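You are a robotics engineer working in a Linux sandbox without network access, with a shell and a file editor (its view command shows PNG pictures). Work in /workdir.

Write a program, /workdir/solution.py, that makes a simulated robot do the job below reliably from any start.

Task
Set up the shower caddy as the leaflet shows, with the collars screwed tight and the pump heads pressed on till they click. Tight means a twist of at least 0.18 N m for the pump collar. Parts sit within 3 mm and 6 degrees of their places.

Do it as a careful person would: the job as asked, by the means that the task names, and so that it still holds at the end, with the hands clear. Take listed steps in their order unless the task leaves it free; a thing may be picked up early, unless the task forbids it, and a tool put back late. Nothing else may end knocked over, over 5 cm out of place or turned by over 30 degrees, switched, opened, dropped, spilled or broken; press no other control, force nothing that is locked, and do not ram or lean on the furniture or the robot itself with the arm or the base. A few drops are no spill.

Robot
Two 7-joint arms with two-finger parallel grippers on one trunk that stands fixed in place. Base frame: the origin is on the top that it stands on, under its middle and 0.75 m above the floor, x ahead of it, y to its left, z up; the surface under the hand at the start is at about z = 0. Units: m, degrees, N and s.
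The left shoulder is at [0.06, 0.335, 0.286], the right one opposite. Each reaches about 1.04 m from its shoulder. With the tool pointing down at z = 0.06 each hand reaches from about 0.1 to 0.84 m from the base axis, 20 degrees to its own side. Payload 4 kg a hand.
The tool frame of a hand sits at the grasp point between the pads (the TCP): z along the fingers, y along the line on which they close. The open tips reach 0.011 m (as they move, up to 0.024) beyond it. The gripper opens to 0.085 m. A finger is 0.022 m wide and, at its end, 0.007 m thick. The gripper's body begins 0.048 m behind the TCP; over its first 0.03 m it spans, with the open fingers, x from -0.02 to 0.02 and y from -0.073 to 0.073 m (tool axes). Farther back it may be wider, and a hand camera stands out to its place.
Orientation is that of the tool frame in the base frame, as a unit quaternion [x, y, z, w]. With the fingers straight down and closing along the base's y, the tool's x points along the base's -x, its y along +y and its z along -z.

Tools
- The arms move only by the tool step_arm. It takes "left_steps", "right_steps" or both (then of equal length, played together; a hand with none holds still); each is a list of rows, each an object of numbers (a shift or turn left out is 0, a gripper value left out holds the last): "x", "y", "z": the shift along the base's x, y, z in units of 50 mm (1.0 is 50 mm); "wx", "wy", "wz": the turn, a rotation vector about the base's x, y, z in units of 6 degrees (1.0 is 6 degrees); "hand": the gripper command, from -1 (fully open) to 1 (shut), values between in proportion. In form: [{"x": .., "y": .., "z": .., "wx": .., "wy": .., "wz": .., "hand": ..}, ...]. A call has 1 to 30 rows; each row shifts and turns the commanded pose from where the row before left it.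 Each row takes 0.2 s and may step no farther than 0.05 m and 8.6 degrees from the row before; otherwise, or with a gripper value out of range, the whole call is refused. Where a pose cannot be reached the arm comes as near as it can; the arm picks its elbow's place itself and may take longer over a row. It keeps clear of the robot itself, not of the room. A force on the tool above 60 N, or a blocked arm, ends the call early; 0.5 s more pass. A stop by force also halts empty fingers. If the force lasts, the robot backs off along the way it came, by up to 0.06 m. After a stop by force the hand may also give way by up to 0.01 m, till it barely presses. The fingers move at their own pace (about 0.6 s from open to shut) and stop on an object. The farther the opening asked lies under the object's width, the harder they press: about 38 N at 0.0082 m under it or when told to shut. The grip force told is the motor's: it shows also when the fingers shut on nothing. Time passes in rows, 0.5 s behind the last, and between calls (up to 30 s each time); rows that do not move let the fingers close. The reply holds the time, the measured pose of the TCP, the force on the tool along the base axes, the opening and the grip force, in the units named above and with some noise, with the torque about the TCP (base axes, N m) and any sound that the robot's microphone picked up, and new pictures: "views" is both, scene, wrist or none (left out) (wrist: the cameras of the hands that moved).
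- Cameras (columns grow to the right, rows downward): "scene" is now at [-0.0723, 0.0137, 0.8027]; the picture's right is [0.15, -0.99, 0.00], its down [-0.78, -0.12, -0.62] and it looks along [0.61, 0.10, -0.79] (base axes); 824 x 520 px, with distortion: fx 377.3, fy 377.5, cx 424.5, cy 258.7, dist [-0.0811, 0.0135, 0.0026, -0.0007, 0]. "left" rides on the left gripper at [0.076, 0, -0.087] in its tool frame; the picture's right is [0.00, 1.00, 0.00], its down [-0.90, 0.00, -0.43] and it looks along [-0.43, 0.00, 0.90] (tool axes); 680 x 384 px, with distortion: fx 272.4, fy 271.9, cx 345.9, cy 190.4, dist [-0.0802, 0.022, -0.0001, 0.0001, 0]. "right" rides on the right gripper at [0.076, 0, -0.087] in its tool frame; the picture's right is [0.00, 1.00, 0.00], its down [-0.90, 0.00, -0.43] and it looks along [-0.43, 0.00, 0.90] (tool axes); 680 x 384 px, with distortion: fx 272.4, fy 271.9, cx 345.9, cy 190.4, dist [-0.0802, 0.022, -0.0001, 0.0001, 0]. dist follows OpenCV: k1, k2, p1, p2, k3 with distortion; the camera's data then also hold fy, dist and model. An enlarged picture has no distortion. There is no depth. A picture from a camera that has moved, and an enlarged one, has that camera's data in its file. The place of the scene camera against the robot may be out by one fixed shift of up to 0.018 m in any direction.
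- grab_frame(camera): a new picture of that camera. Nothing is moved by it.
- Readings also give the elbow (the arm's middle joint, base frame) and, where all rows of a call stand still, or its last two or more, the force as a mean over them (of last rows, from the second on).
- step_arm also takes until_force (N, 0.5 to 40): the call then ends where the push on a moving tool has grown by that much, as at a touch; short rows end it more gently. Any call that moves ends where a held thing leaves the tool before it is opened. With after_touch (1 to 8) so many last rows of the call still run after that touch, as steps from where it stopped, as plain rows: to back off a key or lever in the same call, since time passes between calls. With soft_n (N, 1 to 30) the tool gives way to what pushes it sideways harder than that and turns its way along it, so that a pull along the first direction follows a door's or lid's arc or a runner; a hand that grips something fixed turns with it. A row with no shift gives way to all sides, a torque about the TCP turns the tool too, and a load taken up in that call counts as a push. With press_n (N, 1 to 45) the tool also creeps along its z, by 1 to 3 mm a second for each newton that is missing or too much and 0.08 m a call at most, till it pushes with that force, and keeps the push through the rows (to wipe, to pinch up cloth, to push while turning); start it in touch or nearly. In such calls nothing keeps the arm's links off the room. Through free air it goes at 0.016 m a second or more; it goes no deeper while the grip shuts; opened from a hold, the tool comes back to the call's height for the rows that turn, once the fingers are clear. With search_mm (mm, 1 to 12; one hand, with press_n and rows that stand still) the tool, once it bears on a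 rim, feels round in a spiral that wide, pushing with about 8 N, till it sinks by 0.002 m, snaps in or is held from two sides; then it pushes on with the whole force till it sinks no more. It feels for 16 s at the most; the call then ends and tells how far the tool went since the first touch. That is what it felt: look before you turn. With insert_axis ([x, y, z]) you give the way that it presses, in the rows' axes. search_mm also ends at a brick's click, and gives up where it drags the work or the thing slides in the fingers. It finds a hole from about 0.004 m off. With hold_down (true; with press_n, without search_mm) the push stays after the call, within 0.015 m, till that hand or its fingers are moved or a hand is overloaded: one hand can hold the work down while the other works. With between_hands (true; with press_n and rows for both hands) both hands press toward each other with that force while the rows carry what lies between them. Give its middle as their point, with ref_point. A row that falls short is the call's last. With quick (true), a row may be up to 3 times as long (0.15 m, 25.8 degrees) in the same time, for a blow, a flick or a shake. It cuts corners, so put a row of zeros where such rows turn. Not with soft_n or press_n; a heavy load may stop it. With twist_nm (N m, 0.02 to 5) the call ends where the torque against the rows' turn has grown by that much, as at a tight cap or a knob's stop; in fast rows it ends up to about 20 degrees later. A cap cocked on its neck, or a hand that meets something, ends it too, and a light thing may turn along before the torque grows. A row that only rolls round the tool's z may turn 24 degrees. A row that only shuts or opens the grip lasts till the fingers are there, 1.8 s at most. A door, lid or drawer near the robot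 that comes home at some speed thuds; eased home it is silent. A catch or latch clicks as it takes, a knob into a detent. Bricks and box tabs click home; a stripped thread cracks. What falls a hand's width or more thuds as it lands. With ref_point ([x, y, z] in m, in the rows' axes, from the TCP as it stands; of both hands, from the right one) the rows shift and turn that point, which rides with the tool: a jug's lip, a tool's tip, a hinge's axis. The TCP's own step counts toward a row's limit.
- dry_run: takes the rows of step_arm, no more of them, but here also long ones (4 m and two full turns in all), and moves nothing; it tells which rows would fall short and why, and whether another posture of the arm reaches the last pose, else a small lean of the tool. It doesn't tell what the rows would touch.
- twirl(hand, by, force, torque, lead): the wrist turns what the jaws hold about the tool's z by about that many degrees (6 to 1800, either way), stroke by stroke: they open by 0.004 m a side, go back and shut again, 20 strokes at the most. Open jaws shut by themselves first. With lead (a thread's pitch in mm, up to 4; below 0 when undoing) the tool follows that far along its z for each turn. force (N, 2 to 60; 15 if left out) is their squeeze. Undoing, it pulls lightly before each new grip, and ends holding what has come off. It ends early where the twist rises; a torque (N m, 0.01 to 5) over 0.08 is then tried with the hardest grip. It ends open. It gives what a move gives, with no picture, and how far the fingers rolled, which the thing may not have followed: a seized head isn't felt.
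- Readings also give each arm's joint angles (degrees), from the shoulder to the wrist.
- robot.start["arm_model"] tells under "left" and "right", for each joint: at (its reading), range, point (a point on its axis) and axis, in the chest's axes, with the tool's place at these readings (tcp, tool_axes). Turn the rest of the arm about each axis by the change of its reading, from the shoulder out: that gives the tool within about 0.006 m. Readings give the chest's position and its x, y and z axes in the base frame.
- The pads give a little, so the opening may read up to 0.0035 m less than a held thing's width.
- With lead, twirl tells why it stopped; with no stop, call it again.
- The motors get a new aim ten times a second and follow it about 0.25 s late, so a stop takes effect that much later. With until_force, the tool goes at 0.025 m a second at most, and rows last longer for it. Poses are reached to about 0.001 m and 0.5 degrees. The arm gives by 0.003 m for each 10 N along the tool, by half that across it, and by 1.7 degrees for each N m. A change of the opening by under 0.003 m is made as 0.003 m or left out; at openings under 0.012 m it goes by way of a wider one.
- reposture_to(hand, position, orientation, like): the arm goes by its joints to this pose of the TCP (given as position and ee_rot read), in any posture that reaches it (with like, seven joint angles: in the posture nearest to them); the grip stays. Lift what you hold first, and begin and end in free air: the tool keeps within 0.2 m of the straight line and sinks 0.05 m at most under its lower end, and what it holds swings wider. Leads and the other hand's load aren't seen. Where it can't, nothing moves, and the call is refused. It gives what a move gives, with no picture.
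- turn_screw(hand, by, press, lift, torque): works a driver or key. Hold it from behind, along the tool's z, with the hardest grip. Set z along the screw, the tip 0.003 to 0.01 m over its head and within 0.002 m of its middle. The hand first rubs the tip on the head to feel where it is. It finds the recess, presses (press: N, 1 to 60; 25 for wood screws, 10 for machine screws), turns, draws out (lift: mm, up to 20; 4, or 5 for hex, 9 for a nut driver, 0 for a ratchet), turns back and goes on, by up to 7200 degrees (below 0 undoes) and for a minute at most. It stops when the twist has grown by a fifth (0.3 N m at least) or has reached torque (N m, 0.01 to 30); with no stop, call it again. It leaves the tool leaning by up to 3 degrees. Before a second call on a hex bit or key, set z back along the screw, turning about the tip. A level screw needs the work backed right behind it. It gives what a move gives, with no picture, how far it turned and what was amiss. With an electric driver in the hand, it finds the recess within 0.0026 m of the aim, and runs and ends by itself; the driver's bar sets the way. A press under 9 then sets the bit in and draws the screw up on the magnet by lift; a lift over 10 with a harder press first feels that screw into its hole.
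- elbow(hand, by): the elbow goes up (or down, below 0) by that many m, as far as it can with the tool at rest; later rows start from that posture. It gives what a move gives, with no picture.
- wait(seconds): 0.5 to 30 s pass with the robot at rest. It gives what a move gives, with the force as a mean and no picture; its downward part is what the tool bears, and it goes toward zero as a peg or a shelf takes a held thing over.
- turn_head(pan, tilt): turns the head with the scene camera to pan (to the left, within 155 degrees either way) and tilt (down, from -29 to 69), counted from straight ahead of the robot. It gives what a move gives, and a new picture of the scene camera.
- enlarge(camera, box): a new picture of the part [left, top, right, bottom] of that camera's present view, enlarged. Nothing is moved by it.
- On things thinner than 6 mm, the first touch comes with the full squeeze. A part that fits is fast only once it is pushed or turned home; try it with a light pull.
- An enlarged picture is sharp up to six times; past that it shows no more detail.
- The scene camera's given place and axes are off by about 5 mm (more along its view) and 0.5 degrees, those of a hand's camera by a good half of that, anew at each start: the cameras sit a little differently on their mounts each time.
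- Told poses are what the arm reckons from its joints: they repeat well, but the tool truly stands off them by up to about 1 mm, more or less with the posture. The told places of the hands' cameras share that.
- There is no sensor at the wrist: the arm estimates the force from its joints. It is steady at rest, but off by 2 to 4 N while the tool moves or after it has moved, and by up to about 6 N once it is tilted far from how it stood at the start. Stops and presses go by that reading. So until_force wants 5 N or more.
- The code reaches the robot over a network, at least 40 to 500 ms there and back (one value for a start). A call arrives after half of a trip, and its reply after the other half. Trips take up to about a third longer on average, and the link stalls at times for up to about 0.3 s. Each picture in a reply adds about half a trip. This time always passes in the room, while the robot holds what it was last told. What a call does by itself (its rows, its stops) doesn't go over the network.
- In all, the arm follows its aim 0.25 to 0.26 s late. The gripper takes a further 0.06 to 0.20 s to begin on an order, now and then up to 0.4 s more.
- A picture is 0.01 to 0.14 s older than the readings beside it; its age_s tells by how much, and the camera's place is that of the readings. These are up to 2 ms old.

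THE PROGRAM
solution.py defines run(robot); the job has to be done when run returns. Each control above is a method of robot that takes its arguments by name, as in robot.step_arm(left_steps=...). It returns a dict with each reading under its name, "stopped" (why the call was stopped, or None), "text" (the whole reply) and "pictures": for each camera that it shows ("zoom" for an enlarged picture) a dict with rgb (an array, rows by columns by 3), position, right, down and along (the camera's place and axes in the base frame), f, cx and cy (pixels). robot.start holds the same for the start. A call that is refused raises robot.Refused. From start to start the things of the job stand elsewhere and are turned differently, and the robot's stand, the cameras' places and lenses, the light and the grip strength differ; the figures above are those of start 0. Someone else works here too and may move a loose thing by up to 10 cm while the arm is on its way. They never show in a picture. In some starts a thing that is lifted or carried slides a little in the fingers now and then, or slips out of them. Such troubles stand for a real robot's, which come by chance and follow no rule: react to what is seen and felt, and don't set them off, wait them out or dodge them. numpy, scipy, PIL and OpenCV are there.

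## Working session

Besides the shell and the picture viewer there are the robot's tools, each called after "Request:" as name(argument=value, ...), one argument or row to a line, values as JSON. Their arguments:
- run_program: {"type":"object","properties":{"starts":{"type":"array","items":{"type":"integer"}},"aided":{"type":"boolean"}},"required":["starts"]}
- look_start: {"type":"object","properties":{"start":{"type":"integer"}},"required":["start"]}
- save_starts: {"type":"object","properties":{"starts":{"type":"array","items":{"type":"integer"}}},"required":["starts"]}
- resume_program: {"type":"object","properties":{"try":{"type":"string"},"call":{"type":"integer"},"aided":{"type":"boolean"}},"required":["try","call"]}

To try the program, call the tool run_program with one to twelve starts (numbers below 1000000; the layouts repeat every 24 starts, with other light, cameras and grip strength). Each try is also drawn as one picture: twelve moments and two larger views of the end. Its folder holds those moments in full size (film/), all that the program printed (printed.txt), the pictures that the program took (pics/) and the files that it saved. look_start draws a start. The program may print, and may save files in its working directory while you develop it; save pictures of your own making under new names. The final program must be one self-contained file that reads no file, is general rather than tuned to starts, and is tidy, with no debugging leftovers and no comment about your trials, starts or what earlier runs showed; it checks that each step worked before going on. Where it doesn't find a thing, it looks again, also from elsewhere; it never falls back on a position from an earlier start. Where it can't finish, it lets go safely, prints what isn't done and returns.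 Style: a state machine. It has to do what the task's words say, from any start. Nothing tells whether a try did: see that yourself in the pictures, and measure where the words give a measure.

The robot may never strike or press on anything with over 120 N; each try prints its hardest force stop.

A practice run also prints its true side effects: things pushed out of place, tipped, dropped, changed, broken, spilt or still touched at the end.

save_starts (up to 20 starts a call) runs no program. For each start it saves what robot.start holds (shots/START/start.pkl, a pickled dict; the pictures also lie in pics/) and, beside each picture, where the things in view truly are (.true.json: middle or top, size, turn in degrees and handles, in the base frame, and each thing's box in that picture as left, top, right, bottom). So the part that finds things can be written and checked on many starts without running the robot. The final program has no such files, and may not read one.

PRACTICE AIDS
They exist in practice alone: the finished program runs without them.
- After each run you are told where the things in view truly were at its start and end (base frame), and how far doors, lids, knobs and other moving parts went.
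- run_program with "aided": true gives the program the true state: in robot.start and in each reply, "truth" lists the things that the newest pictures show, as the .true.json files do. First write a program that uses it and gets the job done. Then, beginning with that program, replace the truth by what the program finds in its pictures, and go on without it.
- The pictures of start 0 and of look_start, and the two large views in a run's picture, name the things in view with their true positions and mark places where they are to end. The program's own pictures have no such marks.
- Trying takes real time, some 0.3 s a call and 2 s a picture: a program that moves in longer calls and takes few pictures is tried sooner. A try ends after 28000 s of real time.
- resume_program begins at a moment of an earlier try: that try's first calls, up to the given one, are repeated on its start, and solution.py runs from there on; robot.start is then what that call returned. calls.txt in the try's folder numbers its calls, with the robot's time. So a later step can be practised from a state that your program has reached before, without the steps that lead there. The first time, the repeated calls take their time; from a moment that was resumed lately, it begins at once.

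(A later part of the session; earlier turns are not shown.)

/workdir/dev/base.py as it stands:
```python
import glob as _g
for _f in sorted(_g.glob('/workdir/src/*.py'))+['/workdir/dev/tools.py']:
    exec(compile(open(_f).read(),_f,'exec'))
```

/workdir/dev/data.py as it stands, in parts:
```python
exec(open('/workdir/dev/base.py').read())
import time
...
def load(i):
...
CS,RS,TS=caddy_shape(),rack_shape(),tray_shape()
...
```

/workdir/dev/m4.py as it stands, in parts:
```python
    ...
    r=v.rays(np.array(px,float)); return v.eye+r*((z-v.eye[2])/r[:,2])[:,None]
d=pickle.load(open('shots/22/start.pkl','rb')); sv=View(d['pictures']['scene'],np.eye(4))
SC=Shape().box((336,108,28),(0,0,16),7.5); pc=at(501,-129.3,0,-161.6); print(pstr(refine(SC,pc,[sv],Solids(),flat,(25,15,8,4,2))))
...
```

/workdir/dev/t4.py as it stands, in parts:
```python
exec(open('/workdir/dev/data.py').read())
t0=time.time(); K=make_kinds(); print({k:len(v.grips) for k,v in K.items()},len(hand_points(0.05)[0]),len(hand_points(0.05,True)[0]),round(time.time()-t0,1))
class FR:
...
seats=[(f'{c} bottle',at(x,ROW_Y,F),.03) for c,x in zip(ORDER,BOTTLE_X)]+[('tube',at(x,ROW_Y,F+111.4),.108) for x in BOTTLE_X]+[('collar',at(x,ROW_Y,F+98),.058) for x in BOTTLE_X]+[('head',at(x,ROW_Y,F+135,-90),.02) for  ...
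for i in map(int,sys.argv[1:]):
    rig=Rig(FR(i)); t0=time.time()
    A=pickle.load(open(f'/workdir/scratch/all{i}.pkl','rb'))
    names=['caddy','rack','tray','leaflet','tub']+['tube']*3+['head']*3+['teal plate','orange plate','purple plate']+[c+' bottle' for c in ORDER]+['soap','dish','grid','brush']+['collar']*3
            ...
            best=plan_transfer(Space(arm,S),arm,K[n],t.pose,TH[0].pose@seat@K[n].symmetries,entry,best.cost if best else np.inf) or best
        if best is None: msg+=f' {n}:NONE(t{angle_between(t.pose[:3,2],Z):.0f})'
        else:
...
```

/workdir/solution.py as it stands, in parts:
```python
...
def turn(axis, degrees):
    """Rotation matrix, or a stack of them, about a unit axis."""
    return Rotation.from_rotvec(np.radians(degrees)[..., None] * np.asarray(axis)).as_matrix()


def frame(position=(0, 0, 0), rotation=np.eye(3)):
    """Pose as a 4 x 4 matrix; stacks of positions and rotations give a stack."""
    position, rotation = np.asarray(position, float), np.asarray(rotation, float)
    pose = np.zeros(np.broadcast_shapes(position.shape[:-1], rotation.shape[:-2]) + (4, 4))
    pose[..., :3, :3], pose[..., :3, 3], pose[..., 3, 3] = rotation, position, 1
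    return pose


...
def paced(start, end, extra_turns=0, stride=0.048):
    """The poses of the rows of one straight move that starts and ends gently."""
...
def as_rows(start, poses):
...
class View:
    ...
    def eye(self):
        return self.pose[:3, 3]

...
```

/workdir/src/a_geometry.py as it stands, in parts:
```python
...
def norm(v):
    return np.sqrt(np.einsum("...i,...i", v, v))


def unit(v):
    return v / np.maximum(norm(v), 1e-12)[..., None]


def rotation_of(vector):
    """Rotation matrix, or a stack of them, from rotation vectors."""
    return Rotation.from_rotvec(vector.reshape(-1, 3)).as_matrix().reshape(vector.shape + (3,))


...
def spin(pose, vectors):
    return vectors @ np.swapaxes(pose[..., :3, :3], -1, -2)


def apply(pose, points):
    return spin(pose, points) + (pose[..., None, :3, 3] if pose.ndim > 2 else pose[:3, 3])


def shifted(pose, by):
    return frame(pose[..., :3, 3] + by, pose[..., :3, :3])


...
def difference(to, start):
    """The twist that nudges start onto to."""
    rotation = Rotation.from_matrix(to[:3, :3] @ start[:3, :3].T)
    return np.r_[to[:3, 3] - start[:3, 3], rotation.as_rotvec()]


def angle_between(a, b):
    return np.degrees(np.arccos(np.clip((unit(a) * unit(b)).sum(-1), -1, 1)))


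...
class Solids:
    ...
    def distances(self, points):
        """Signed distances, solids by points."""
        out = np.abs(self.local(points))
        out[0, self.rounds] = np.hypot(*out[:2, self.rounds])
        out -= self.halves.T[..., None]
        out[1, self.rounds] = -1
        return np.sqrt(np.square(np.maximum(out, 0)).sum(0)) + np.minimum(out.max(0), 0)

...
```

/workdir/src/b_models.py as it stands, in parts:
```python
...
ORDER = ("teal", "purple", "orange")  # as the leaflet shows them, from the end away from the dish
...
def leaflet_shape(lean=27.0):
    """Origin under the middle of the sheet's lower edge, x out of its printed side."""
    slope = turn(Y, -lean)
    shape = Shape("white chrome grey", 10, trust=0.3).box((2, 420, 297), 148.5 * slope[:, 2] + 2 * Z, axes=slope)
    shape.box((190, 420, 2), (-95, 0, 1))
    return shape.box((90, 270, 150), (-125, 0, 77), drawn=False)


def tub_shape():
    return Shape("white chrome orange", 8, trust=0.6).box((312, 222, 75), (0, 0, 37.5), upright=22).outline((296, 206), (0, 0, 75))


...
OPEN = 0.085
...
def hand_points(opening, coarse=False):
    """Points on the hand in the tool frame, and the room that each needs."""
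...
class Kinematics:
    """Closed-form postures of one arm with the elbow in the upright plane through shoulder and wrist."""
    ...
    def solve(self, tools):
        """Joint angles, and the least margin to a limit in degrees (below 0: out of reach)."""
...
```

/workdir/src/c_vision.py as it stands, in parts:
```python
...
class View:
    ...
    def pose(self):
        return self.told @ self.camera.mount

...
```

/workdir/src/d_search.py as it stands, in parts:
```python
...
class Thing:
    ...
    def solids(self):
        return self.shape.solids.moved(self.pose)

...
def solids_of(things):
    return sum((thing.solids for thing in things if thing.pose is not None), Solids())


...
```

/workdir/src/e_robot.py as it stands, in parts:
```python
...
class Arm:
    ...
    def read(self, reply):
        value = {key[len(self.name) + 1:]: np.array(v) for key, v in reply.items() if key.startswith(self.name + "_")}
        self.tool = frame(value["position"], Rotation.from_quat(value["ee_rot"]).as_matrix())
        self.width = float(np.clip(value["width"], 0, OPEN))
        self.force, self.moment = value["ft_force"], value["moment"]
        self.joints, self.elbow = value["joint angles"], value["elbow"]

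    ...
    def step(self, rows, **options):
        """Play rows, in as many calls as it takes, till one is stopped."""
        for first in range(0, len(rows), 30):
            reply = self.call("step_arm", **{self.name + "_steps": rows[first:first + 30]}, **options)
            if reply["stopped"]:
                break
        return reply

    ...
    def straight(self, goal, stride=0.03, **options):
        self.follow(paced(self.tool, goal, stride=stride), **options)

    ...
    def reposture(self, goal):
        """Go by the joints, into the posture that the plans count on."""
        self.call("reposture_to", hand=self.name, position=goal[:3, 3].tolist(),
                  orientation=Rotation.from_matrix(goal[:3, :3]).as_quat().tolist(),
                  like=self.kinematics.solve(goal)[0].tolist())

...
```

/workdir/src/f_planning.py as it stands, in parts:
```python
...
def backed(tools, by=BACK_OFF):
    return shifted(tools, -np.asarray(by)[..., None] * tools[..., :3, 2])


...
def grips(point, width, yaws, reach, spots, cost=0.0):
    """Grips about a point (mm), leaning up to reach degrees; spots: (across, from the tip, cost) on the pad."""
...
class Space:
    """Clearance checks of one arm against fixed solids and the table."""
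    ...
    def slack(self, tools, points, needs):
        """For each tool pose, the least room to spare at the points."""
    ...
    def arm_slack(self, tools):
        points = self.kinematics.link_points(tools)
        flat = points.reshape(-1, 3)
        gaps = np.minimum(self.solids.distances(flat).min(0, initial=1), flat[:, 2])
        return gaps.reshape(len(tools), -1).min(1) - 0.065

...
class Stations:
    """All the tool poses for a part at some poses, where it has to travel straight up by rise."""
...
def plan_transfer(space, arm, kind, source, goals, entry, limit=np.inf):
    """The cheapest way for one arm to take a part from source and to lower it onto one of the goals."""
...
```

View /workdir/start0/pics/000_scene.png

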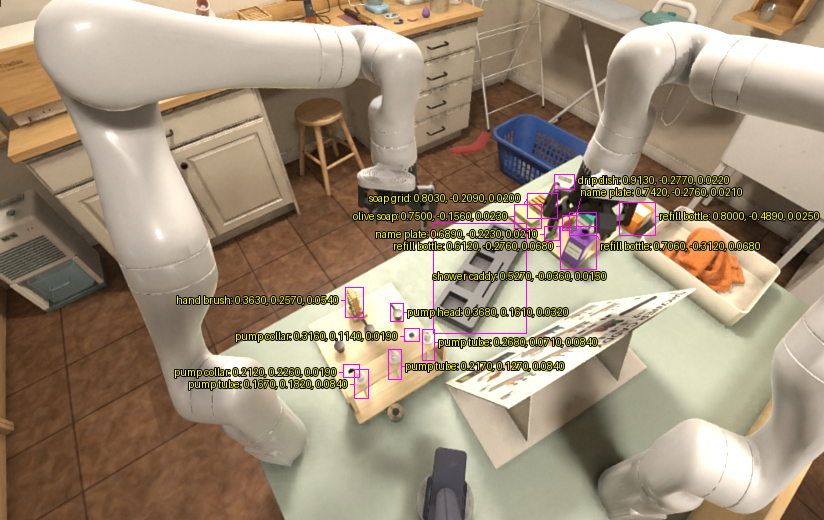

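```bash
cd /workdir && export OMP_NUM_THREADS=1 OPENBLAS_NUM_THREADS=1; (python3 dev/t4.py 1 2 3 4 5 6 7 8 9 10 11 > scratch/p1.txt 2>&1 & python3 dev/t4.py 12 13 14 15 16 17 18 19 20 21 23 > scratch/p2.txt 2>&1; wait); cat scratch/p1.txt scratch/p2.txt; ls runs
```

```text
{'tube': 50, 'collar': 115, 'head': 136, 'dish': 475, 'grid': 438, 'soap': 230, 'brush': 74, 'teal bottle': 50, 'teal plate': 115, 'purple bottle': 50, 'purple plate': 115, 'orange bottle': 50, 'orange plate': 115} 1863 517 0.3
1  collar:NONE(t153) 6
2  purple bottle:NONE(t70) orange bottle:NONE(t90) collar:r4.3/51/24 6
3  brush:NONE(t0) 6
4  orange plate:NONE(t0) 8
5  collar:NONE(t101) teal plate:NONE(t0) purple plate:NONE(t0) brush:l1.1/0 NOROUTE 10
6  teal plate:NONE(t0) 10
7  purple plate:NONE(t0) orange plate:NONE(t0) 7
8  purple bottle:NONE(t90) orange plate:NONE(t0) 6
9  collar:NONE(t101) brush:l4.1/51 NOROUTE 6
10  collar:l4.2/24/31 teal plate:NONE(t0) 10
11  teal plate:NONE(t0) purple plate:NONE(t0) orange plate:NONE(t0) 7
{'tube': 50, 'collar': 115, 'head': 136, 'dish': 475, 'grid': 438, 'soap': 230, 'brush': 74, 'teal bottle': 50, 'teal plate': 115, 'purple bottle': 50, 'purple plate': 115, 'orange bottle': 50, 'orange plate': 115} 1863 517 0.3
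12  teal bottle:NONE(t90) purple bottle:r4.0/51/36 orange bottle:NONE(t90) 7
13  7
14  collar:NONE(t106) teal plate:r4.8/33/38 purple plate:r3.9/33/60 orange plate:NONE(t0) dish:NONE(t0) 9
15  orange bottle:NONE(t90) collar:NONE(t23) collar:r4.9/70/33 dish:r4.5/42/19 grid:NONE(t0) 7
16  orange bottle:NONE(t17) brush:l0.7/0 NOROUTE 8
17  teal plate:NONE(t0) purple plate:NONE(t0) orange plate:NONE(t0) dish:r3.7/33/52 11
18  purple bottle:NONE(t90) collar:r2.2/0 NOROUTE 9
19  teal bottle:NONE(t90) collar:NONE(t0) teal plate:NONE(t0) purple plate:NONE(t0) orange plate:NONE(t0) dish:NONE(t0) 9
20  brush:NONE(t0) 8
21  teal plate:NONE(t0) dish:r4.7/16/46 8
23  orange bottle:NONE(t90) teal plate:l3.2/24 NOROUTE 8
002_start1
004_start9
005_start22
006_start0
006_start9
007_start22
008_start0
008_start1
008_start2
008_start3
009_start10
009_start11
009_start12
009_start13
009_start4
009_start5
009_start6
009_start7
009_start8
009_start9
010_start14
010_start15
010_start16
010_start17
010_start18
010_start19
010_start20
010_start21
010_start22
010_start23
```

```bash
cd /workdir && export OMP_NUM_THREADS=1 OPENBLAS_NUM_THREADS=1; cat > dev/t5.py <<'EOF'
exec(open('/workdir/dev/t4.py').read().split('for i in map')[0].replace('; print({','; ({'))
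from collections import Counter
def why(arm,kind,poses,rise,TH,t):
    sp=Space(arm,solids_of(o for o in TH if o is not t)+POST); st=Stations(sp,kind,poses,rise)
    fin=np.flatnonzero(np.isfinite(st.bounds.min(1))); ok=[i for i in fin if st.best(i)]
    msg=f'ik{len(fin)} ok{len(ok)}'
    if ok: msg+=' leans'+str(sorted({int(round(angle_between(kind.grips[i].tool[:3,2],-Z))) for i in ok})[::2])
    elif len(fin):
        best=(-9,)
        for i in fin:
            g=kind.grips[i]
            for j in np.flatnonzero(np.isfinite(st.bounds[i])):
                tools=np.concatenate([st.tools[i,j][None],backed(st.tools[i,j],np.array([.03,.075])),shifted(st.tools[i,j],np.array([[0,0,rise]]))])
                s=min(sp.slack(tools,*hand_points(round(min(g.width+.008,OPEN),3))).min(),sp.arm_slack(tools).min())
                if s>best[0]: best=(s,tools,g)
        s,tools,g=best; pts,needs=hand_points(round(min(g.width+.008,OPEN),3))
        c=[((o.solids.distances(apply(tools,pts).reshape(-1,3)).min(0).reshape(4,-1)-needs).min(),o.name) for o in TH if o is not t]
        msg+=f' best{s*1000:.1f} {[(n,round(d*1000)) for d,n in sorted(c)[:2] if d<0.002]} arm{sp.arm_slack(tools).min()*1000:.0f}'
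    return msg
for i in map(int,sys.argv[2:]):
    rig=Rig(FR(i))
    A=pickle.load(open(f'/workdir/scratch/all{i}.pkl','rb'))
    names=['caddy','rack','tray','leaflet','tub']+['tube']*3+['head']*3+['teal plate','orange plate','purple plate']+[c+' bottle' for c in ORDER]+['soap','dish','grid','brush']+['collar']*3
    sh=dict(caddy=CS,rack=RS,tray=TS,leaflet=leaflet_shape(),tub=tub_shape())
    TH=[Thing(n,sh.get(n) or K[n].shape,None,p) for n,(_,p) in zip(names,A)]; done=set()
    for n,seat,entry in seats:
        t=[t for t in TH if t.name==n and t not in done][0]; S=solids_of(o for o in TH if o is not t)+POST; best=None
        if any(w in n for w in sys.argv[1].split(',')):
            arms=sorted(rig.arms,key=lambda a:norm(a.kinematics.shoulder-t.middle))
            for arm in arms: best=best or plan_transfer(Space(arm,S),arm,K[n],t.pose,TH[0].pose@seat@K[n].symmetries,entry,9)
            if best is None:
                for arm in arms[:1+('plate' in n)]: print(i,n,f't{angle_between(t.pose[:3,2],Z):.0f}',arm.name[0],'TAKE',why(arm,K[n],t.pose@K[n].symmetries,K[n].lift,TH,t),'| LEAVE',why(arm,K[n],TH[0].pose@seat@K[n].symmetries,entry,TH,t),flush=True)
        t.pose=TH[0].pose@seat; done.add(t)
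EOF
(python3 dev/t5.py plate 0 4 5 7 11 17 > scratch/p1.txt 2>&1 & python3 dev/t5.py bottle,brush,dish,grid,collar 0 2 3 8 12 14 15 16 18 19 20 23 > scratch/p2.txt 2>&1; wait); grep -v " l TAKE ik0" scratch/p1.txt; cat scratch/p2.txt
```

```text
0 teal plate t0 r TAKE ik90 ok65 leans[0, 16, 33, 51] | LEAVE ik44 ok0 best-5.8 [('head', -6)] arm114
4 orange plate t0 r TAKE ik32 ok32 leans[0, 16, 33] | LEAVE ik34 ok0 best-2.2 [('head', -2)] arm12
5 teal plate t0 r TAKE ik90 ok55 leans[0, 16, 33] | LEAVE ik30 ok0 best-8.7 [('head', -9), ('tube', -2)] arm99
5 purple plate t0 r TAKE ik110 ok50 leans[8, 24, 42] | LEAVE ik26 ok0 best-3.4 [('head', -3)] arm117
7 purple plate t0 r TAKE ik32 ok30 leans[0, 16, 33] | LEAVE ik30 ok0 best-5.8 [('head', -6)] arm114
7 orange plate t0 r TAKE ik34 ok34 leans[0, 16, 33] | LEAVE ik45 ok0 best-3.4 [('head', -3)] arm121
7 orange plate t0 l TAKE ik30 ok0 best-35.5 [] arm-35 | LEAVE ik95 ok26 leans[24, 42]
11 teal plate t0 r TAKE ik35 ok31 leans[0, 16, 33] | LEAVE ik55 ok0 best-5.8 [('head', -6)] arm66
11 teal plate t0 l TAKE ik100 ok40 leans[16, 33] | LEAVE ik45 ok0 best-8.7 [('head', -9), ('tube', -2)] arm35
11 purple plate t0 r TAKE ik32 ok30 leans[0, 16, 33] | LEAVE ik35 ok0 best-3.4 [('head', -3)] arm46
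11 orange plate t0 r TAKE ik35 ok35 leans[0, 16, 33] | LEAVE ik25 ok0 best-3.4 [('head', -3)] arm46
11 orange plate t0 l TAKE ik28 ok0 best-22.2 [] arm-22 | LEAVE ik105 ok35 leans[24, 42, 60]
17 teal plate t0 r TAKE ik90 ok65 leans[0, 16, 33, 51] | LEAVE ik95 ok0 best-9.3 [('head', -9), ('tube', -9)] arm37
17 purple plate t0 r TAKE ik110 ok50 leans[8, 24, 42] | LEAVE ik95 ok0 best-8.7 [('head', -9), ('tube', -2)] arm43
17 orange plate t0 r TAKE ik95 ok69 leans[0, 16, 33, 51] | LEAVE ik65 ok0 best-5.8 [('head', -6)] arm42
0 orange bottle t90 r TAKE ik12 ok0 best-9.6 [('tub', -10)] arm30 | LEAVE ik41 ok19 leans[0, 16, 33]
0 collar t0 l TAKE ik73 ok0 best-2.8 [('rack', -3)] arm5 | LEAVE ik115 ok91 leans[0, 16, 33, 51, 70, 90]
2 purple bottle t70 r TAKE ik44 ok8 leans[60, 80] | LEAVE ik41 ok20 leans[0, 16, 33]
2 orange bottle t90 r TAKE ik21 ok15 leans[60, 80, 100] | LEAVE ik46 ok20 leans[0, 16, 33]
3 brush t0 l TAKE ik52 ok7 leans[0, 33] | LEAVE ik44 ok3 leans[0]
8 purple bottle t90 r TAKE ik36 ok0 best-15.6 [('caddy', -16), ('teal bottle', -8)] arm8 | LEAVE ik45 ok22 leans[0, 16, 33]
12 teal bottle t90 r TAKE ik32 ok0 best-13.0 [('tub', -13)] arm130 | LEAVE ik41 ok30 leans[0, 16, 33, 51, 70]
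12 orange bottle t90 r TAKE ik21 ok15 leans[60, 80, 100] | LEAVE ik36 ok23 leans[0, 16, 33, 51]
14 collar t106 l TAKE ik88 ok0 best-4.0 [] arm92 | LEAVE ik115 ok73 leans[0, 16, 33, 51, 70]
14 dish t0 r TAKE ik46 ok46 leans[16, 33] | LEAVE ik267 ok190 leans[0, 16, 33, 51]
15 orange bottle t90 r TAKE ik0 ok0 | LEAVE ik44 ok19 leans[0, 16, 33]
15 collar t23 l TAKE ik115 ok0 best-4.7 [('brush', -5), ('rack', -5)] arm28 | LEAVE ik115 ok61 leans[0, 16, 33, 51]
15 grid t0 r TAKE ik0 ok0 | LEAVE ik438 ok200 leans[0, 16, 33, 51]
16 orange bottle t17 r TAKE ik28 ok0 best-0.1 [('tub', 0)] arm205 | LEAVE ik50 ok32 leans[0, 16, 33, 51, 70]
18 purple bottle t90 r TAKE ik50 ok8 leans[80, 100] | LEAVE ik41 ok27 leans[0, 16, 33, 51]
19 teal bottle t90 r TAKE ik50 ok0 best-19.8 [('tub', -20)] arm90 | LEAVE ik44 ok31 leans[0, 16, 33, 51, 70]
19 collar t0 l TAKE ik67 ok0 best-2.8 [('rack', -3)] arm0 | LEAVE ik115 ok90 leans[0, 16, 33, 51, 70, 90]
19 dish t0 r TAKE ik85 ok85 leans[24, 42] | LEAVE ik265 ok173 leans[0, 16, 33, 51]
20 brush t0 l TAKE ik65 ok33 leans[0, 16, 33] | LEAVE ik38 ok3 leans[0]
23 orange bottle t90 r TAKE ik44 ok4 leans[90] | LEAVE ik44 ok28 leans[0, 16, 33, 51]
```

```bash
cd /workdir && python3 - <<'EOF'
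import pickle
s=pickle.load(open('shots/0/start.pkl','rb'))
print(s.keys())
for h in ('left','right'):
    m=s['arm_model'][h]
    for k,v in m.items(): print(h,k,v)
print(s['text'][:1500])
EOF
cat dev/probe_lib.py | head -60; ls runs/007_start22; head -30 runs/007_start22/calls.txt
```

```text
dict_keys(['stopped', 'text', 't', 'left_position', 'left_ee_rot', 'left_ft_force', 'left_moment', 'left_width', 'left_grip_force', 'left_joint angles', 'left_elbow', 'right_position', 'right_ee_rot', 'right_ft_force', 'right_moment', 'right_width', 'right_grip_force', 'right_joint angles', 'right_elbow', 'chest position', 'chest axes', 'head pan, tilt', 'pictures', 'arm_model'])
left at [-5.21, 21.53, -42.63, 92.47, 15.14, 71.92, 139.85]
left range [[-175.0, 175.0], [-126.0, 126.0], [-175.0, 175.0], [2.0, 145.0], [-175.0, 175.0], [-117.0, 117.0], [-175.0, 175.0]]
left point [[0.06, 0.33, -0.1283], [0.0595, 0.3354, 0.0], [0.1358, 0.3487, 0.1957], [0.2092, 0.3507, 0.393], [0.357, 0.2179, 0.33], [0.4339, 0.1528, 0.2971], [0.4338, 0.1526, 0.1297]]
left axis [[0.0, 0.0, -1.0], [-0.0909, 0.9959, 0.0], [0.3655, 0.0334, 0.9302], [0.5605, 0.79, -0.2486], [0.7267, -0.6131, -0.31], [0.6448, 0.7644, -0.0003], [0.0001, -0.0005, -1.0]]
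left slides [False, False, False, False, False, False, False]
left tcp [0.4338, 0.1525, -0.0124]
left tool_axes [[-1.0, 0.0, -0.0001], [0.0, 1.0, -0.0005], [0.0001, -0.0005, -1.0]]
right at [-17.59, 19.33, -54.17, 91.07, 15.97, 77.79, 141.55]
right range [[-175.0, 175.0], [-126.0, 126.0], [-175.0, 175.0], [2.0, 145.0], [-175.0, 175.0], [-117.0, 117.0], [-175.0, 175.0]]
right point [[0.06, -0.33, -0.1283], [0.0584, -0.3351, 0.0], [0.1228, -0.3622, 0.1986], [0.1857, -0.3783, 0.3988], [0.3417, -0.2465, 0.3565], [0.4227, -0.182, 0.3341], [0.4227, -0.1819, 0.1666]]
right axis [[0.0, 0.0, 1.0], [0.3022, 0.9533, 0.0], [-0.3155, 0.1, -0.9436], [-0.5525, 0.7891, 0.2684], [-0.7655, -0.6078, 0.2113], [-0.6219, 0.7831, -0.0006], [-0.0005, 0.0003, 1.0]]
right slides [False, False, False, False, False, False, False]
right tcp [0.4227, -0.182, 0.0246]
right tool_axes [[-1.0, -0.0001, -0.0005], [-0.0001, 1.0, -0.0003], [0.0005, -0.0003, -1.0]]
t: 0.0
left_position: [0.4337, 0.1525, 0.2735]
left_ee_rot: [0.0, 1.0, 0.0, 0.0]
left_ft_force: [0.0, 0.0, 0.0]
left_moment: [0.0, 0.0, 0.0]
left_width: 0.0851
left_grip_force: 0.2
left_joint angles: [-5.2, 21.5, -42.6, 92.5, 15.1, 71.9, 139.9]
left_elbow: [0.209, 0.3509, 0.6791]
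right_position: [0.4226, -0.1821, 0.3104]
right_ee_rot: [0.0, 1.0, 0.0, 0.0]
right_ft_force: [0.0, 0.0, 0.0]
right_moment: [0.0, 0.0, 0.0]
right_width: 0.0851
right_grip_force: 0.0
right_joint angles: [-17.6, 19.3, -54.2, 91.1, 16.0, 77.8, 141.6]
right_elbow: [0.1858, -0.3779, 0.6851]
chest position: [0.0, -0.0001, 0.2856]
chest axes: [[1.0, 0.0, 0.0], [0.0, 1.0, 0.0], [0.0, 0.0, 1.0]]
head pan, tilt: [8.8, 51.7]
import numpy as np, time, pickle, json
from scipy.spatial.transform import Rotation as Rot
np.set_printoptions(precision=4, suppress=True, linewidth=160)
def unit(v):
    v=np.asarray(v,float); return v/np.linalg.norm(v)
def rz(d): return Rot.from_euler('z',d,degrees=True).as_matrix()
DOWN=np.diag([-1.,1,-1])
CAM_P=np.array([0.076,0,-0.087])
CAM_R=np.array([[0,1,0],[-.9028,0,-.4301],[-.4301,0,.9028]]).T
class P:
    def __init__(s,robot):
        s.r=robot; s.last=robot.start; s.log=[]
        s.cmd={h:s.pose(h) for h in('left','right')}
    def pose(s,h):
        return np.array(s.last[h+'_position']),Rot.from_quat(s.last[h+'_ee_rot']).as_matrix()
    def call(s,name,**k):
        t=time.time()
        r=getattr(s.r,name)(**k)
        if 'left_position' in r: s.last=r
        return r
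    def rows(s,h,p,R,step=0.045,turn=8.0,hand=None,frm=None):
        p0,R0=frm or s.cmd[h]
        d=np.asarray(p)-p0; w=np.degrees(Rot.from_matrix(R@R0.T).as_rotvec())
        n=max(1,int(np.ceil(max(np.linalg.norm(d)/step,np.linalg.norm(w)/turn))))
        row=dict(zip(('x','y','z','wx','wy','wz'),map(float,np.r_[d/n/.05,w/n/6])))
        if hand is not None: row['hand']=hand
        return [dict(row) for _ in range(n)]
    def move(s,h,p,R=None,step=0.045,turn=8.0,hand=None,**k):
        if R is None: R=s.cmd[h][1]
        s.cmd[h]=s.pose(h)
        rows=s.rows(h,p,R,step,turn,hand)
        while rows:
            r=s.call('step_arm',**{h+'_steps':rows[:30]},**k); rows=rows[30:]
            if r['stopped']: print('STOP',r['stopped']); break
        s.cmd[h]=(np.array(p,float),R)
        q,Q=s.pose(h)
        if r['stopped']: print('move',h,np.array(p),'err',(q-p)*1000,np.degrees(Rot.from_matrix(Q@R.T).magnitude()).round(2),'q',s.last[h+'_joint angles'],'t',s.last['t'])
        return r
    def campose(s,target,az,el,dist):
        """camera looks toward azimuth az, el degrees below level"""
        a=np.array([np.cos(np.radians(az))*np.cos(np.radians(el)),np.sin(np.radians(az))*np.cos(np.radians(el)),-np.sin(np.radians(el))])
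        right=rz(az)@np.array([0,1.,0]); down=np.cross(a,right)
        Rc=np.c_[right,down,a]; R=Rc@CAM_R.T
        u,_,vt=np.linalg.svd(R); R=u@vt
        return np.asarray(target)-a*dist-R@CAM_P,R
    def zoom(s,h,pt,half,tag=''):
        p,R=s.pose(h); c=(R@CAM_R).T@(np.asarray(pt)-p-R@CAM_P)
        x,y=c[0]/c[2],c[1]/c[2]; k=1-0.08*(x*x+y*y)+0.022*(x*x+y*y)**2
        u,v=346+272.4*x*k,190+272*y*k; hh=half/c[2]*272; hw=hh*680/384
        box=[int(np.clip(u-hw,0,679)),int(np.clip(v-hh,0,383)),int(np.clip(u+hw,1,680)),int(np.clip(v+hh,1,384))]
        r=s.call('enlarge',camera=h,box=box)
        s.log.append((tag,h,r['pictures']['zoom'],s.pose(h),s.last[h+'_width'],r.get('truth')))
        return r
    def grab(s,h,tag=''):
        r=s.call('grab_frame',camera=h)
        s.log.append((tag,h,r['pictures'][h],s.pose(h) if h!='scene' else None,s.last[h+'_width'] if h!='scene' else None,r.get('truth')))
        return r
    def save(s):
        pickle.dump(s.log,open('log.pkl','wb'))
def ry(d): return Rot.from_euler('y',d,degrees=True).as_matrix()
calls.txt
film
film.png
log.pkl
pics
printed.txt
solution.py
1 1.0 s step_arm
2 2.1 s step_arm
3 9.4 s reposture_to
4 17.0 s reposture_to
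5 22.2 s reposture_to
6 23.3 s wait
7 23.5 s enlarge
8 27.2 s reposture_to
9 28.3 s wait
10 28.6 s enlarge
11 43.1 s reposture_to
12 44.3 s wait
13 44.5 s enlarge
14 48.5 s reposture_to
15 49.7 s wait
16 50.0 s enlarge
17 59.2 s reposture_to
18 60.4 s wait
19 60.5 s enlarge
20 66.2 s reposture_to
21 70.6 s reposture_to
22 71.8 s wait
23 72.0 s enlarge
24 75.1 s reposture_to
25 76.3 s wait
26 76.4 s enlarge
27 81.3 s reposture_to
28 82.5 s wait
29 82.7 s enlarge
30 91.3 s reposture_to
```

```bash
cd /workdir && cat > dev/p5.py <<'EOF'
import pickle
def run(robot):
    rig=Rig(robot); log=[]
    for arm in rig.arms: arm.straight(shifted(arm.tool,(0.40-arm.tool[2,3])*Z))
    for arm in rig.arms: arm.reposture(arm.home)
    arm=rig.arms[1]
    def go(tag,goal,extra=0):
        P=paced(arm.tool,goal,extra)
        d=robot.dry_run(right_steps=as_rows(arm.tool,P)[:30])
        log.append((tag,'dry',d['text']))
        for p in P:
            r=arm.step(as_rows(arm.tool,[p]))
            log.append((tag,p,arm.tool.copy(),arm.joints.copy(),r['t'],r['stopped']))
    pos=np.array([0.66,-0.15,0.3])
    def lean(az,by,roll=0,p=pos):
        axis=turn(Z,az)@Y
        return frame(p,turn(axis,-by)@turn(Z,roll)@DOWN)
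    go('down',lean(0,0))
    go('out',lean(17,90)); go('back',lean(0,0))
    go('out2',lean(35,70,170)); go('round',lean(-20,70,170)); go('back2',lean(0,0,170)); go('un',lean(0,0,60)); go('un',lean(0,0,0))
    go('side',lean(107,80)); go('back',lean(0,0))
    go('side2',lean(-73,80)); go('back',lean(0,0))
    go('roll',lean(0,0,-120)); go('roll',lean(0,0,-200));go('roll',lean(0,0,-120)); go('back',lean(0,0))
    go('far',lean(0,30,0,np.array([0.95,-0.2,0.2]))); go('far2',lean(0,55,0,np.array([1.02,-0.2,0.2]))); go('back',lean(0,0))
    go('home',arm.home)
    pickle.dump(log,open('log.pkl','wb'))
EOF
cat src/*.py dev/p5.py > solution.py
```

```text
(no output)
```

Request:
run_program(
  starts=[22],
)

```text
start 22: the program crashed; ended at 190 s after 203 calls; force stops 0; side effects: none; picture: runs/011_start22/film.png
truly, at the start (base frame, m): shower caddy middle [0.501, -0.13, 0.015], turned -162.0 degrees; refill bottle middle [0.37, -0.374, 0.068], turned -78.0 degrees; pump tube middle [0.405, 0.195, 0.084], turned 90.0 degrees; name plate middle [0.465, -0.301, 0.021], turned 86.0 degrees; refill bottle middle [0.39, -0.296, 0.068], turned 86.0 degrees; pump tube middle [0.405, 0.27, 0.084], turned 90.0 degrees; name plate middle [0.456, -0.45, 0.021], turned 86.0 degrees; refill bottle middle [0.402, -0.468, 0.068], turned 76.0 degrees; pump tube middle [0.405, 0.345, 0.084], turned 90.0 degrees; name plate middle [0.461, -0.376, 0.021], turned 86.0 degrees; drip dish middle [0.546, -0.456, 0.023], turned 86.0 degrees; soap grid middle [0.551, -0.376, 0.02], turned 86.0 degrees; olive soap middle [0.555, -0.301, 0.023], turned 86.0 degrees; hand brush middle [0.611, 0.353, 0.054], turned 60.0 degrees; pump collar middle [0.625,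 0.222, 0.019], turned 172.0 degrees; pump head middle [0.54, 0.195, 0.032], turned 90.0 degrees
truly, at the end (base frame, m): shower caddy middle [0.501, -0.13, 0.015], turned -162.0 degrees; pump tube middle [0.405, 0.195, 0.084], turned 90.0 degrees; name plate middle [0.465, -0.301, 0.021], turned 86.0 degrees; refill bottle middle [0.39, -0.296, 0.068], turned 86.0 degrees; pump tube middle [0.405, 0.27, 0.084], turned 90.0 degrees; refill bottle middle [0.402, -0.468, 0.068], turned 76.0 degrees; pump tube middle [0.405, 0.345, 0.084], turned 90.0 degrees; name plate middle [0.461, -0.376, 0.021], turned 86.0 degrees; drip dish middle [0.546, -0.456, 0.023], turned 86.0 degrees; soap grid middle [0.551, -0.376, 0.02], turned 86.0 degrees; olive soap middle [0.555, -0.301, 0.023], turned 86.0 degrees; hand brush middle [0.611, 0.353, 0.054], turned 60.0 degrees; pump collar middle [0.625, 0.222, 0.019], turned 172.0 degrees; pump head middle [0.54, 0.195, 0.032], turned 90.0 degrees; pump collar middle [0.349, 0.375, 0.014], turned -41.0 degrees; pump head middle [0.54, 0.27, 0.032], turned 90.0 degrees
Traceback (most recent call last):
  File "solution.py", line 1535, in run
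    go('roll',lean(0,0,-120)); go('roll',lean(0,0,-200));go('roll',lean(0,0,-120)); go('back',lean(0,0))
                               ~~^^^^^^^^^^^^^^^^^^^^^^^
  File "solution.py", line 1524, in go
    r=arm.step(as_rows(arm.tool,[p]))
  File "solution.py", line 1161, in step
    reply = self.call("step_arm", **{self.name + "_steps": rows[first:first + 30]}, **options)
  File "solution.py", line 1152, in call
    reply = getattr(self.robot, control)(**arguments)
Refused: row 1 steps farther than a row can; nothing moved
```

```bash
cd /workdir && python3 - <<'EOF'
s=open('dev/p5.py').read()
s=s.replace("r=arm.step(as_rows(arm.tool,[p]))","""try: r=arm.step(as_rows(last,[p])); last=p
            except robot.Refused as e: print(tag,e); break""").replace("        for p in P:","        last=arm.tool\n        for p in P:")
open('dev/p5.py','w').write(s)
EOF
cat src/*.py dev/p5.py > solution.py
```

```text
(no output)
```

Request:
run_program(
  starts=[22],
  aided=true,
)

```text
start 22: the program ran to its end; ended at 260 s after 272 calls; force stops 0; side effects: none; picture: runs/012_start22/film.png
truly, at the start (base frame, m): shower caddy middle [0.501, -0.13, 0.015], turned -162.0 degrees; refill bottle middle [0.37, -0.374, 0.068], turned -78.0 degrees; pump tube middle [0.405, 0.195, 0.084], turned 90.0 degrees; name plate middle [0.465, -0.301, 0.021], turned 86.0 degrees; refill bottle middle [0.39, -0.296, 0.068], turned 86.0 degrees; pump tube middle [0.405, 0.27, 0.084], turned 90.0 degrees; name plate middle [0.456, -0.45, 0.021], turned 86.0 degrees; refill bottle middle [0.402, -0.468, 0.068], turned 76.0 degrees; pump tube middle [0.405, 0.345, 0.084], turned 90.0 degrees; name plate middle [0.461, -0.376, 0.021], turned 86.0 degrees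; drip dish middle [0.546, -0.456, 0.023], turned 86.0 degrees; soap grid middle [0.551, -0.376, 0.02], turned 86.0 degrees; olive soap middle [0.555, -0.301, 0.023], turned 86.0 degrees; hand brush middle [0.611, 0.353, 0.054], turned 60.0 degrees; pump collar middle [0.625, 0.222, 0.019], turned 172.0 degrees; pump head middle [0.54, 0.195, 0.032], turned 90.0 degrees
truly, at the end (base frame, m): shower caddy middle [0.501, -0.13, 0.015], turned -162.0 degrees; refill bottle middle [0.37, -0.374, 0.068], turned -78.0 degrees; pump tube middle [0.405, 0.195, 0.084], turned 90.0 degrees; name plate middle [0.465, -0.301, 0.021], turned 86.0 degrees; refill bottle middle [0.39, -0.296, 0.068], turned 86.0 degrees; pump tube middle [0.405, 0.27, 0.084], turned 90.0 degrees; name plate middle [0.456, -0.45, 0.021], turned 86.0 degrees; refill bottle middle [0.402, -0.468, 0.068], turned 76.0 degrees; pump tube middle [0.405, 0.345, 0.084], turned 90.0 degrees; name plate middle [0.461, -0.376, 0.021], turned 86.0 degrees; drip dish middle [0.546, -0.456, 0.023], turned 86.0 degrees; soap grid middle [0.551, -0.376, 0.02], turned 86.0 degrees; olive soap middle [0.555, -0.301, 0.023], turned 86.0 degrees; hand brush middle [0.611, 0.353, 0.054], turned 60.0 degrees; pump collar middle [0.625, 0.222, 0.019], turned 172.0 degrees; pump head middle [0.54, 0.195, 0.032], turned 90.0 degrees
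```

```bash
cd /workdir && export OMP_NUM_THREADS=1; cat > dev/d4.py <<'EOF'
exec(open('/workdir/dev/base.py').read())
L=pickle.load(open('runs/012_start22/log.pkl','rb')); st=pickle.load(open('shots/22/start.pkl','rb')); K=Kinematics('right',st)
np.set_printoptions(precision=0,suppress=True)
k=0
for l in L:
    if isinstance(l[1],str): print('##',l[0],l[2][:230].replace('\n',' ')); k=0; continue
    k+=1
    e=difference(l[1],l[2])
    if k%4==1: print(l[3].astype(int),K.solve(l[1])[0].astype(int),f'{norm(e[:3])*1000:.0f}mm {np.degrees(norm(e[3:])):.0f}d',l[5] or '')
EOF
python3 dev/d4.py
```

```text
## down every row is in reach
[-21   7  -3  80   0  92  18] [-18   7   0  79   0  92  18] 1mm 0d 
[-4 20 -8 71  3 88 -3] [ 0 20  0 71  0 88  0] 1mm 0d 
[ 10  40  -8  46   5  93 -16] [ 13  41   0  45   0  93 -13] 2mm 0d 
## out every row is in reach
[ 13  45  -8  40   5  91 -19] [ 16  45   0  39   0  92 -16] 1mm 0d 
[ 10  23  -9  87   6  36 -21] [ 16  23   0  87   0  36 -15] 1mm 0d 
[ 22  21   7 120   6 -27 -24] [  15   21    0  120 -177   26  161] 2mm 0d 
[ 21  39   7 131   1 -80 -22] [  15   39    0  130 -178   80  162] 1mm 0d 
## back every row is in reach
[ 22  36   7 131   1 -75 -21] [  15   36    0  130 -178   74  162] 1mm 0d 
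[ 18  19   3 114   9 -10 -26] [  15   19    0  113 -174    9  158] 1mm 0d 
[  9  27 -11  77   7  50 -21] [ 16  27   0  76   0  50 -15] 1mm 0d 
[ 14  48  -9  33   7  98 -19] [ 16  49   0  31   0  99 -16] 1mm 0d 
## out2 every row is in reach
[ 13  47  -9  35   7  95 -16] [ 16  48   0  34   0  96 -13] 1mm 0d 
[  6  37 -18  57   7  73  10] [14 36  0 57 -4 73 18] 1mm 0d 
[ -5  30 -28  76   8  51  41] [ 11  28   0  75 -12  52  55] 0mm 0d 
[-18  28 -41  90  10  30  71] [  8  23   0  91 -29  34 103] 1mm 0d 
[-30  31 -53 103  21   9  95] [  5  21   0 104 -72  23 178] 1mm 0d 
[-29  31 -46 113  37 -15 112] [   2   23    0  114 -119   32 -101] 1mm 0d 
## round every row is in reach
[-19  29 -31 119  32 -31 132] [   3   25    0  119 -136   40  -67] 1mm 1d 
[ 32  22  11 121 -21 -32 170] [ 23  23   0 120 152  33   0] 0mm 1d 
[ 85  55  80 110 -48   1 176] [ 38  31   0 107 101  53  50] 1mm 0d 
## back2 every row is in reach
[ 85  58  84 107 -42   9 170] [ 39  30   0 104  95  52  58] 1mm 0d 
[ 68  39  66  86 -19  42 162] [ 29  27   0  83  39  48 118] 1mm 0d 
[ 33  43  37  48 -20  86 163] [ 18  41   0  46   5  84 150] 0mm 1d 
## un every row is in reach
[ 25  50  33  33 -25 101 159] [ 16  50   0  30   0 100 150] 1mm 0d 
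[ 26  50  36  33 -27 101 131] [ 16  49   0  30   0  99 121] 1mm 0d 
[ 28  50  42  34 -32 101 102] [16 49  0 30  0 99 90] 1mm 0d 
[ 28  50  46  34 -34 101  71] [16 49  0 30  0 99 59] 1mm 0d 
## un every row is in reach
[ 29  51  50  35 -37 102  54] [16 49  0 31  0 98 40] 0mm 0d 
[ 30  52  52  34 -39 103  27] [16 49  0 31  0 98 13] 0mm 0d 
[ 30  52  57  34 -43 104   1] [ 16  49   0  31   0  99 -13] 1mm 0d 
## side every row is in reach
[ 29  52  55  34 -45 105  -1] [ 15  49   0  31  -2  99 -15] 1mm 0d 
[ 12  55  40  33 -63 110   1] [  1  53   0  31 -31 102  -6] 1mm 1d 
[ -2  63  17  34 -73 113   3] [ -7  63   0  33 -59 108   0] 1mm 0d 
## back every row is in reach
[ -8  68   3  35 -73 112   3] [ -9  68   0  33 -70 111   2] 0mm 0d 
[  0  57  14  34 -57 107   0] [ -3  58   0  31 -45 105  -2] 1mm 0d 
[ 15  50  26  34 -36 102  -4] [  8  50   0  31 -16 100 -11] 1mm 0d 
## side2 every row is in reach
[ 27  49  34  33 -23 100  -7] [ 17  49   0  31   2  99 -17] 1mm 1d 
[ 43  54  45  35  -3  97 -14] [ 31  53   0  31  31 101 -26] 1mm 0d 
[ 54  67  56  36  13  96 -20] [ 40  63   0  33  59 107 -33] 2mm 1d 
## back every row is in reach
[ 57  74  62  38  17  96 -21] [ 42  68   0  34  70 110 -35] 0mm 0d 
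[ 49  60  52  36   4  96 -16] [ 36  57   0  32  46 104 -30] 0mm 0d 
[ 35  51  39  34 -13  98 -11] [ 24  50   0  31  16  99 -21] 0mm 0d 
## roll every row is in reach
[ 25  49  32  33 -24 100 -10] [ 16  49   0  30   0 100 -19] 1mm 0d 
[ 26  50  38  33 -29 101 -38] [ 16  49   0  30   0  99 -48] 1mm 0d 
[ 27  50  42  34 -31 101 -69] [ 16  49   0  30   0  99 -80] 1mm 0d 
[ 28  51  46  34 -34 101 -99] [  16   49    0   30    0   99 -112] 1mm 0d 
[  30   51   51   34  -38  102 -122] [  16   49    0   31    0   99 -136] 1mm 0d 
## roll right hand would fall short: row 10, 11 (row 10: joint 6, 7 at its end (1 is at the shoulder); short by 0.001 m and 7.0 degrees; another posture of the arm reaches the last pose)
[  30   51   51   34  -38  103 -125] [  16   49    0   31    0   99 -139] 1mm 0d 
[  30   52   54   35  -41  103 -154] [  16   49    0   31    0   99 -168] 1mm 0d 
[  35   63  101   36  -82  117 -175] [ 16  49   0  31   0  99 159] 1mm 3d 
## roll every row is in reach
[  36   63  101   38  -81  116 -172] [ 16  47   0  35   0  96 163] 1mm 0d 
[  35   58   83   37  -65  110 -146] [  16   48    0   33    0   97 -167] 1mm 0d 
[  34   57   79   36  -62  109 -119] [  16   49    0   31    0   99 -139] 1mm 0d 
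## back every row is in reach
[  34   57   78   35  -61  109 -113] [  16   49    0   32    0   98 -133] 0mm 0d 
[ 33  56  74  35 -57 108 -85] [  16   49    0   31    0   98 -104] 1mm 0d 
[ 33  55  72  35 -55 108 -54] [ 16  49   0  31   0  98 -72] 1mm 0d 
[ 33  55  69  36 -53 106 -22] [ 16  49   0  31   0  99 -40] 1mm 1d 
[ 32  54  65  35 -50 106   0] [ 16  49   0  31   0  99 -16] 1mm 0d 
## far right hand would fall short: row 6, 7, 8 (row 6: joint 4 at its end (1 is at the shoulder); short by 0.023 m and 2.0 degrees; no clear posture reaches the last pose from here; it does with the tool turned by [18.0, -21.0, 11.0] de
[ 31  55  64  33 -50 105   0] [ 16  50   0  29   0  98 -16] 0mm 0d 
[ 15  67  63   6 -58  92  -9] [ 12  69   0   0   3  93 -11] 1mm 0d 
[ 12  72  67   1 -62  80 -10] [ 9 76  0  0  5 74 -9] 61mm 3d 
## far2 every row is in reach
[ 12  73  67   1 -61  78 -10] [ 10  74   0   0   4  77 -10] 1mm 0d 
[ 19  77  71  20 -68  43   0] [ 10  74   0  17  13  36 -17] 2mm 0d 
## back every row is in reach
[ 21  76  69  24 -68  41   2] [ 10  73   0  18  14  37 -17] 2mm 0d 
[ 30  62  71  38 -61  73   6] [ 13  55   0  34   6  63 -15] 1mm 0d 
[ 33  55  70  35 -54 104   1] [ 16  49   0  31   0  96 -16] 1mm 0d 
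## home every row is in reach
[ 34  53  70  40 -52 106   4] [ 15  46   0  37   0  96 -15] 0mm 0d 
[ 43  39  80  69 -39 100  26] [ 4 24  0 67  0 87 -4] 1mm 0d 
[ 43  23  89  81 -24  97  42] [-14   9   0  79   0  91  14] 1mm 0d 
```

```bash
cd /workdir && export OMP_NUM_THREADS=1; cat > dev/d5.py <<'EOF'
exec(open('/workdir/dev/base.py').read())
L=pickle.load(open('runs/012_start22/log.pkl','rb')); st=pickle.load(open('shots/22/start.pkl','rb')); m=st['arm_model']['right']
np.set_printoptions(precision=2,suppress=True)
P=np.array(m['point'])+st['chest position']; A=unit(np.array(m['axis'])); q0=np.array(m['at'])
T0=frame(st['right_position'],Rotation.from_quat(st['right_ee_rot']).as_matrix())
def fk(q):
    R=rotation_of(A*np.radians(q-q0)[:,None]); T=np.eye(4); ps=[];ax=[]
    for i in range(7):
        ps.append(apply(T,P[i])); ax.append(spin(T,A[i])); T=T@frame(P[i]-R[i]@P[i],R[i])
    T=T@T0; ps=np.array(ps); ax=np.array(ax)
    return T,np.vstack([np.cross(ax,T[:3,3]-ps).T,ax.T]),ps
rows=[l for l in L if not isinstance(l[1],str)]
print(max(norm(difference(fk(l[3])[0],l[2])[:3]) for l in rows))
out=[]
for a,b in zip(rows,rows[1:]):
    if max(abs(b[3][[5]]))>114 or abs(b[3][6])>168 or b[3][3]<8: continue
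    qm=(a[3]+b[3])/2; _,J,_=fk(qm); n=np.linalg.svd(J)[2][-1]; n*=np.sign(n[2]); dq=b[3]-a[3]
    out.append(np.r_[n@dq,norm(dq),qm,n,dq])
out=np.array(out)
for o in out[::7]: print(o[:2],o[2:9].astype(int),o[9:16])
pickle.dump(out,open('scratch/ns.pkl','wb'))
EOF
python3 dev/d5.py
```

```text
0.0015550736785990302
[0.04 6.48] [-19   8  -3  79   0  91  15] [ 0.62 -0.03  0.76  0.02 -0.12 -0.    0.13]
[ 0.03 11.44] [  8  37  -8  50   5  91 -15] [ 0.32 -0.05  0.77  0.02 -0.47 -0.02  0.27]
[ 0.04 18.12] [ 10  25  -9  82   6  43 -21] [ 0.43 -0.05  0.66  0.02 -0.49 -0.03  0.37]
[-0.09 13.69] [ 22  34   8 130   2 -69 -22] [ 0.53  0.02  0.72  0.02  0.1  -0.01 -0.43]
[ 0.89 20.67] [ 15  19   0 110  10  -2 -26] [ 0.07 -0.    0.09  0.    0.7  -0.01 -0.71]
[ 0.01 10.74] [ 13  47  -9  36   7  94 -19] [ 0.22 -0.05  0.76  0.02 -0.57 -0.03  0.23]
[ 0.03 11.19] [  2  34 -21  65   8  65  21] [ 0.35 -0.1   0.71  0.02 -0.51 -0.04  0.32]
[ 0.01 11.46] [-20  28 -43  92  11  28  75] [ 0.27 -0.14  0.48  0.01 -0.64 -0.05  0.52]
[ 0.64 10.76] [-30  31 -48 112  36 -12 110] [ 0.17 -0.11  0.28  0.    0.61 -0.1  -0.7 ]
[ 5.92 27.88] [ 10  23  -7 122   0 -32 154] [ 0.49 -0.04  0.64  0.02  0.34 -0.   -0.48]
[-6.3  19.45] [ 46  38  47  64 -18  69 163] [ 0.28  0.17  0.69  0.01 -0.54  0.11  0.33]
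[-0.52  7.88] [ 25  50  35  32 -26 101 142] [ 0.18  0.07  0.76  0.02 -0.58  0.1   0.19]
[-0.49  7.56] [ 28  50  44  34 -33 101  90] [ 0.17  0.1   0.75  0.02 -0.59  0.13  0.19]
[-0.39  5.24] [ 29  51  50  35 -38 102  51] [ 0.16  0.12  0.75  0.02 -0.59  0.15  0.18]
[-0.38  4.82] [ 30  52  56  34 -43 104   3] [ 0.14  0.13  0.74  0.01 -0.6   0.16  0.17]
[-0.56  6.99] [ 10  55  38  33 -65 111   1] [ 0.17  0.09  0.75  0.02 -0.6   0.2   0.1 ]
[-0.11  1.92] [ -8  68   3  35 -74 112   3] [ 0.19 -0.01  0.73  0.02 -0.61  0.23  0.07]
[-0.31  7.42] [  9  52  22  34 -44 104  -1] [ 0.2   0.04  0.76  0.02 -0.58  0.16  0.16]
[-0.28  8.05] [ 33  50  38  34 -16  98  -9] [ 0.19  0.09  0.75  0.02 -0.58  0.07  0.22]
[3.04 6.84] [ 55  69  58  37  14  96 -20] [ 0.12  0.15  0.71  0.01 -0.62 -0.06  0.25]
[-0.25  6.35] [ 51  62  53  36   6  96 -17] [ 0.14  0.13  0.73  0.01 -0.61 -0.02  0.24]
[-0.1   3.02] [ 26  49  32  33 -22 100  -8] [ 0.19  0.07  0.76  0.02 -0.58  0.09  0.2 ]
[-0.37  7.79] [ 27  50  39  33 -30 101 -49] [ 0.18  0.09  0.75  0.02 -0.58  0.11  0.19]
[-0.32  7.5 ] [  29   51   46   34  -35  101 -103] [ 0.17  0.11  0.75  0.02 -0.59  0.13  0.19]
[-0.25  7.89] [  30   52   53   34  -40  103 -142] [ 0.15  0.13  0.74  0.01 -0.59  0.15  0.18]
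[-0.64  7.18] [  34   58   82   36  -64  110 -135] [ 0.05  0.19  0.71  0.   -0.63  0.24  0.11]
[-0.56  7.85] [ 33  56  76  35 -59 109 -96] [ 0.07  0.17  0.72  0.01 -0.62  0.22  0.12]
[-0.56  7.68] [ 33  55  70  35 -54 107 -42] [ 0.09  0.16  0.73  0.01 -0.61  0.2   0.14]
[-0.38  2.82] [ 31  54  64  34 -50 105   0] [ 0.11  0.15  0.73  0.01 -0.61  0.18  0.15]
[-0.65  7.03] [ 19  76  71  20 -67  46   0] [ 0.05  0.09  0.68  0.01 -0.71  0.13  0.06]
[1.24 9.64] [ 31  61  71  38 -60  77   5] [ 0.08  0.17  0.69  0.01 -0.65  0.22  0.12]
[-0.99 12.84] [ 39  48  75  53 -48 103  13] [ 0.11  0.25  0.71  0.01 -0.54  0.27  0.23]
[1.04 4.82] [ 42  22  90  81 -23  97  44] [ 0.04  0.39  0.62  0.   -0.41  0.22  0.48]
```

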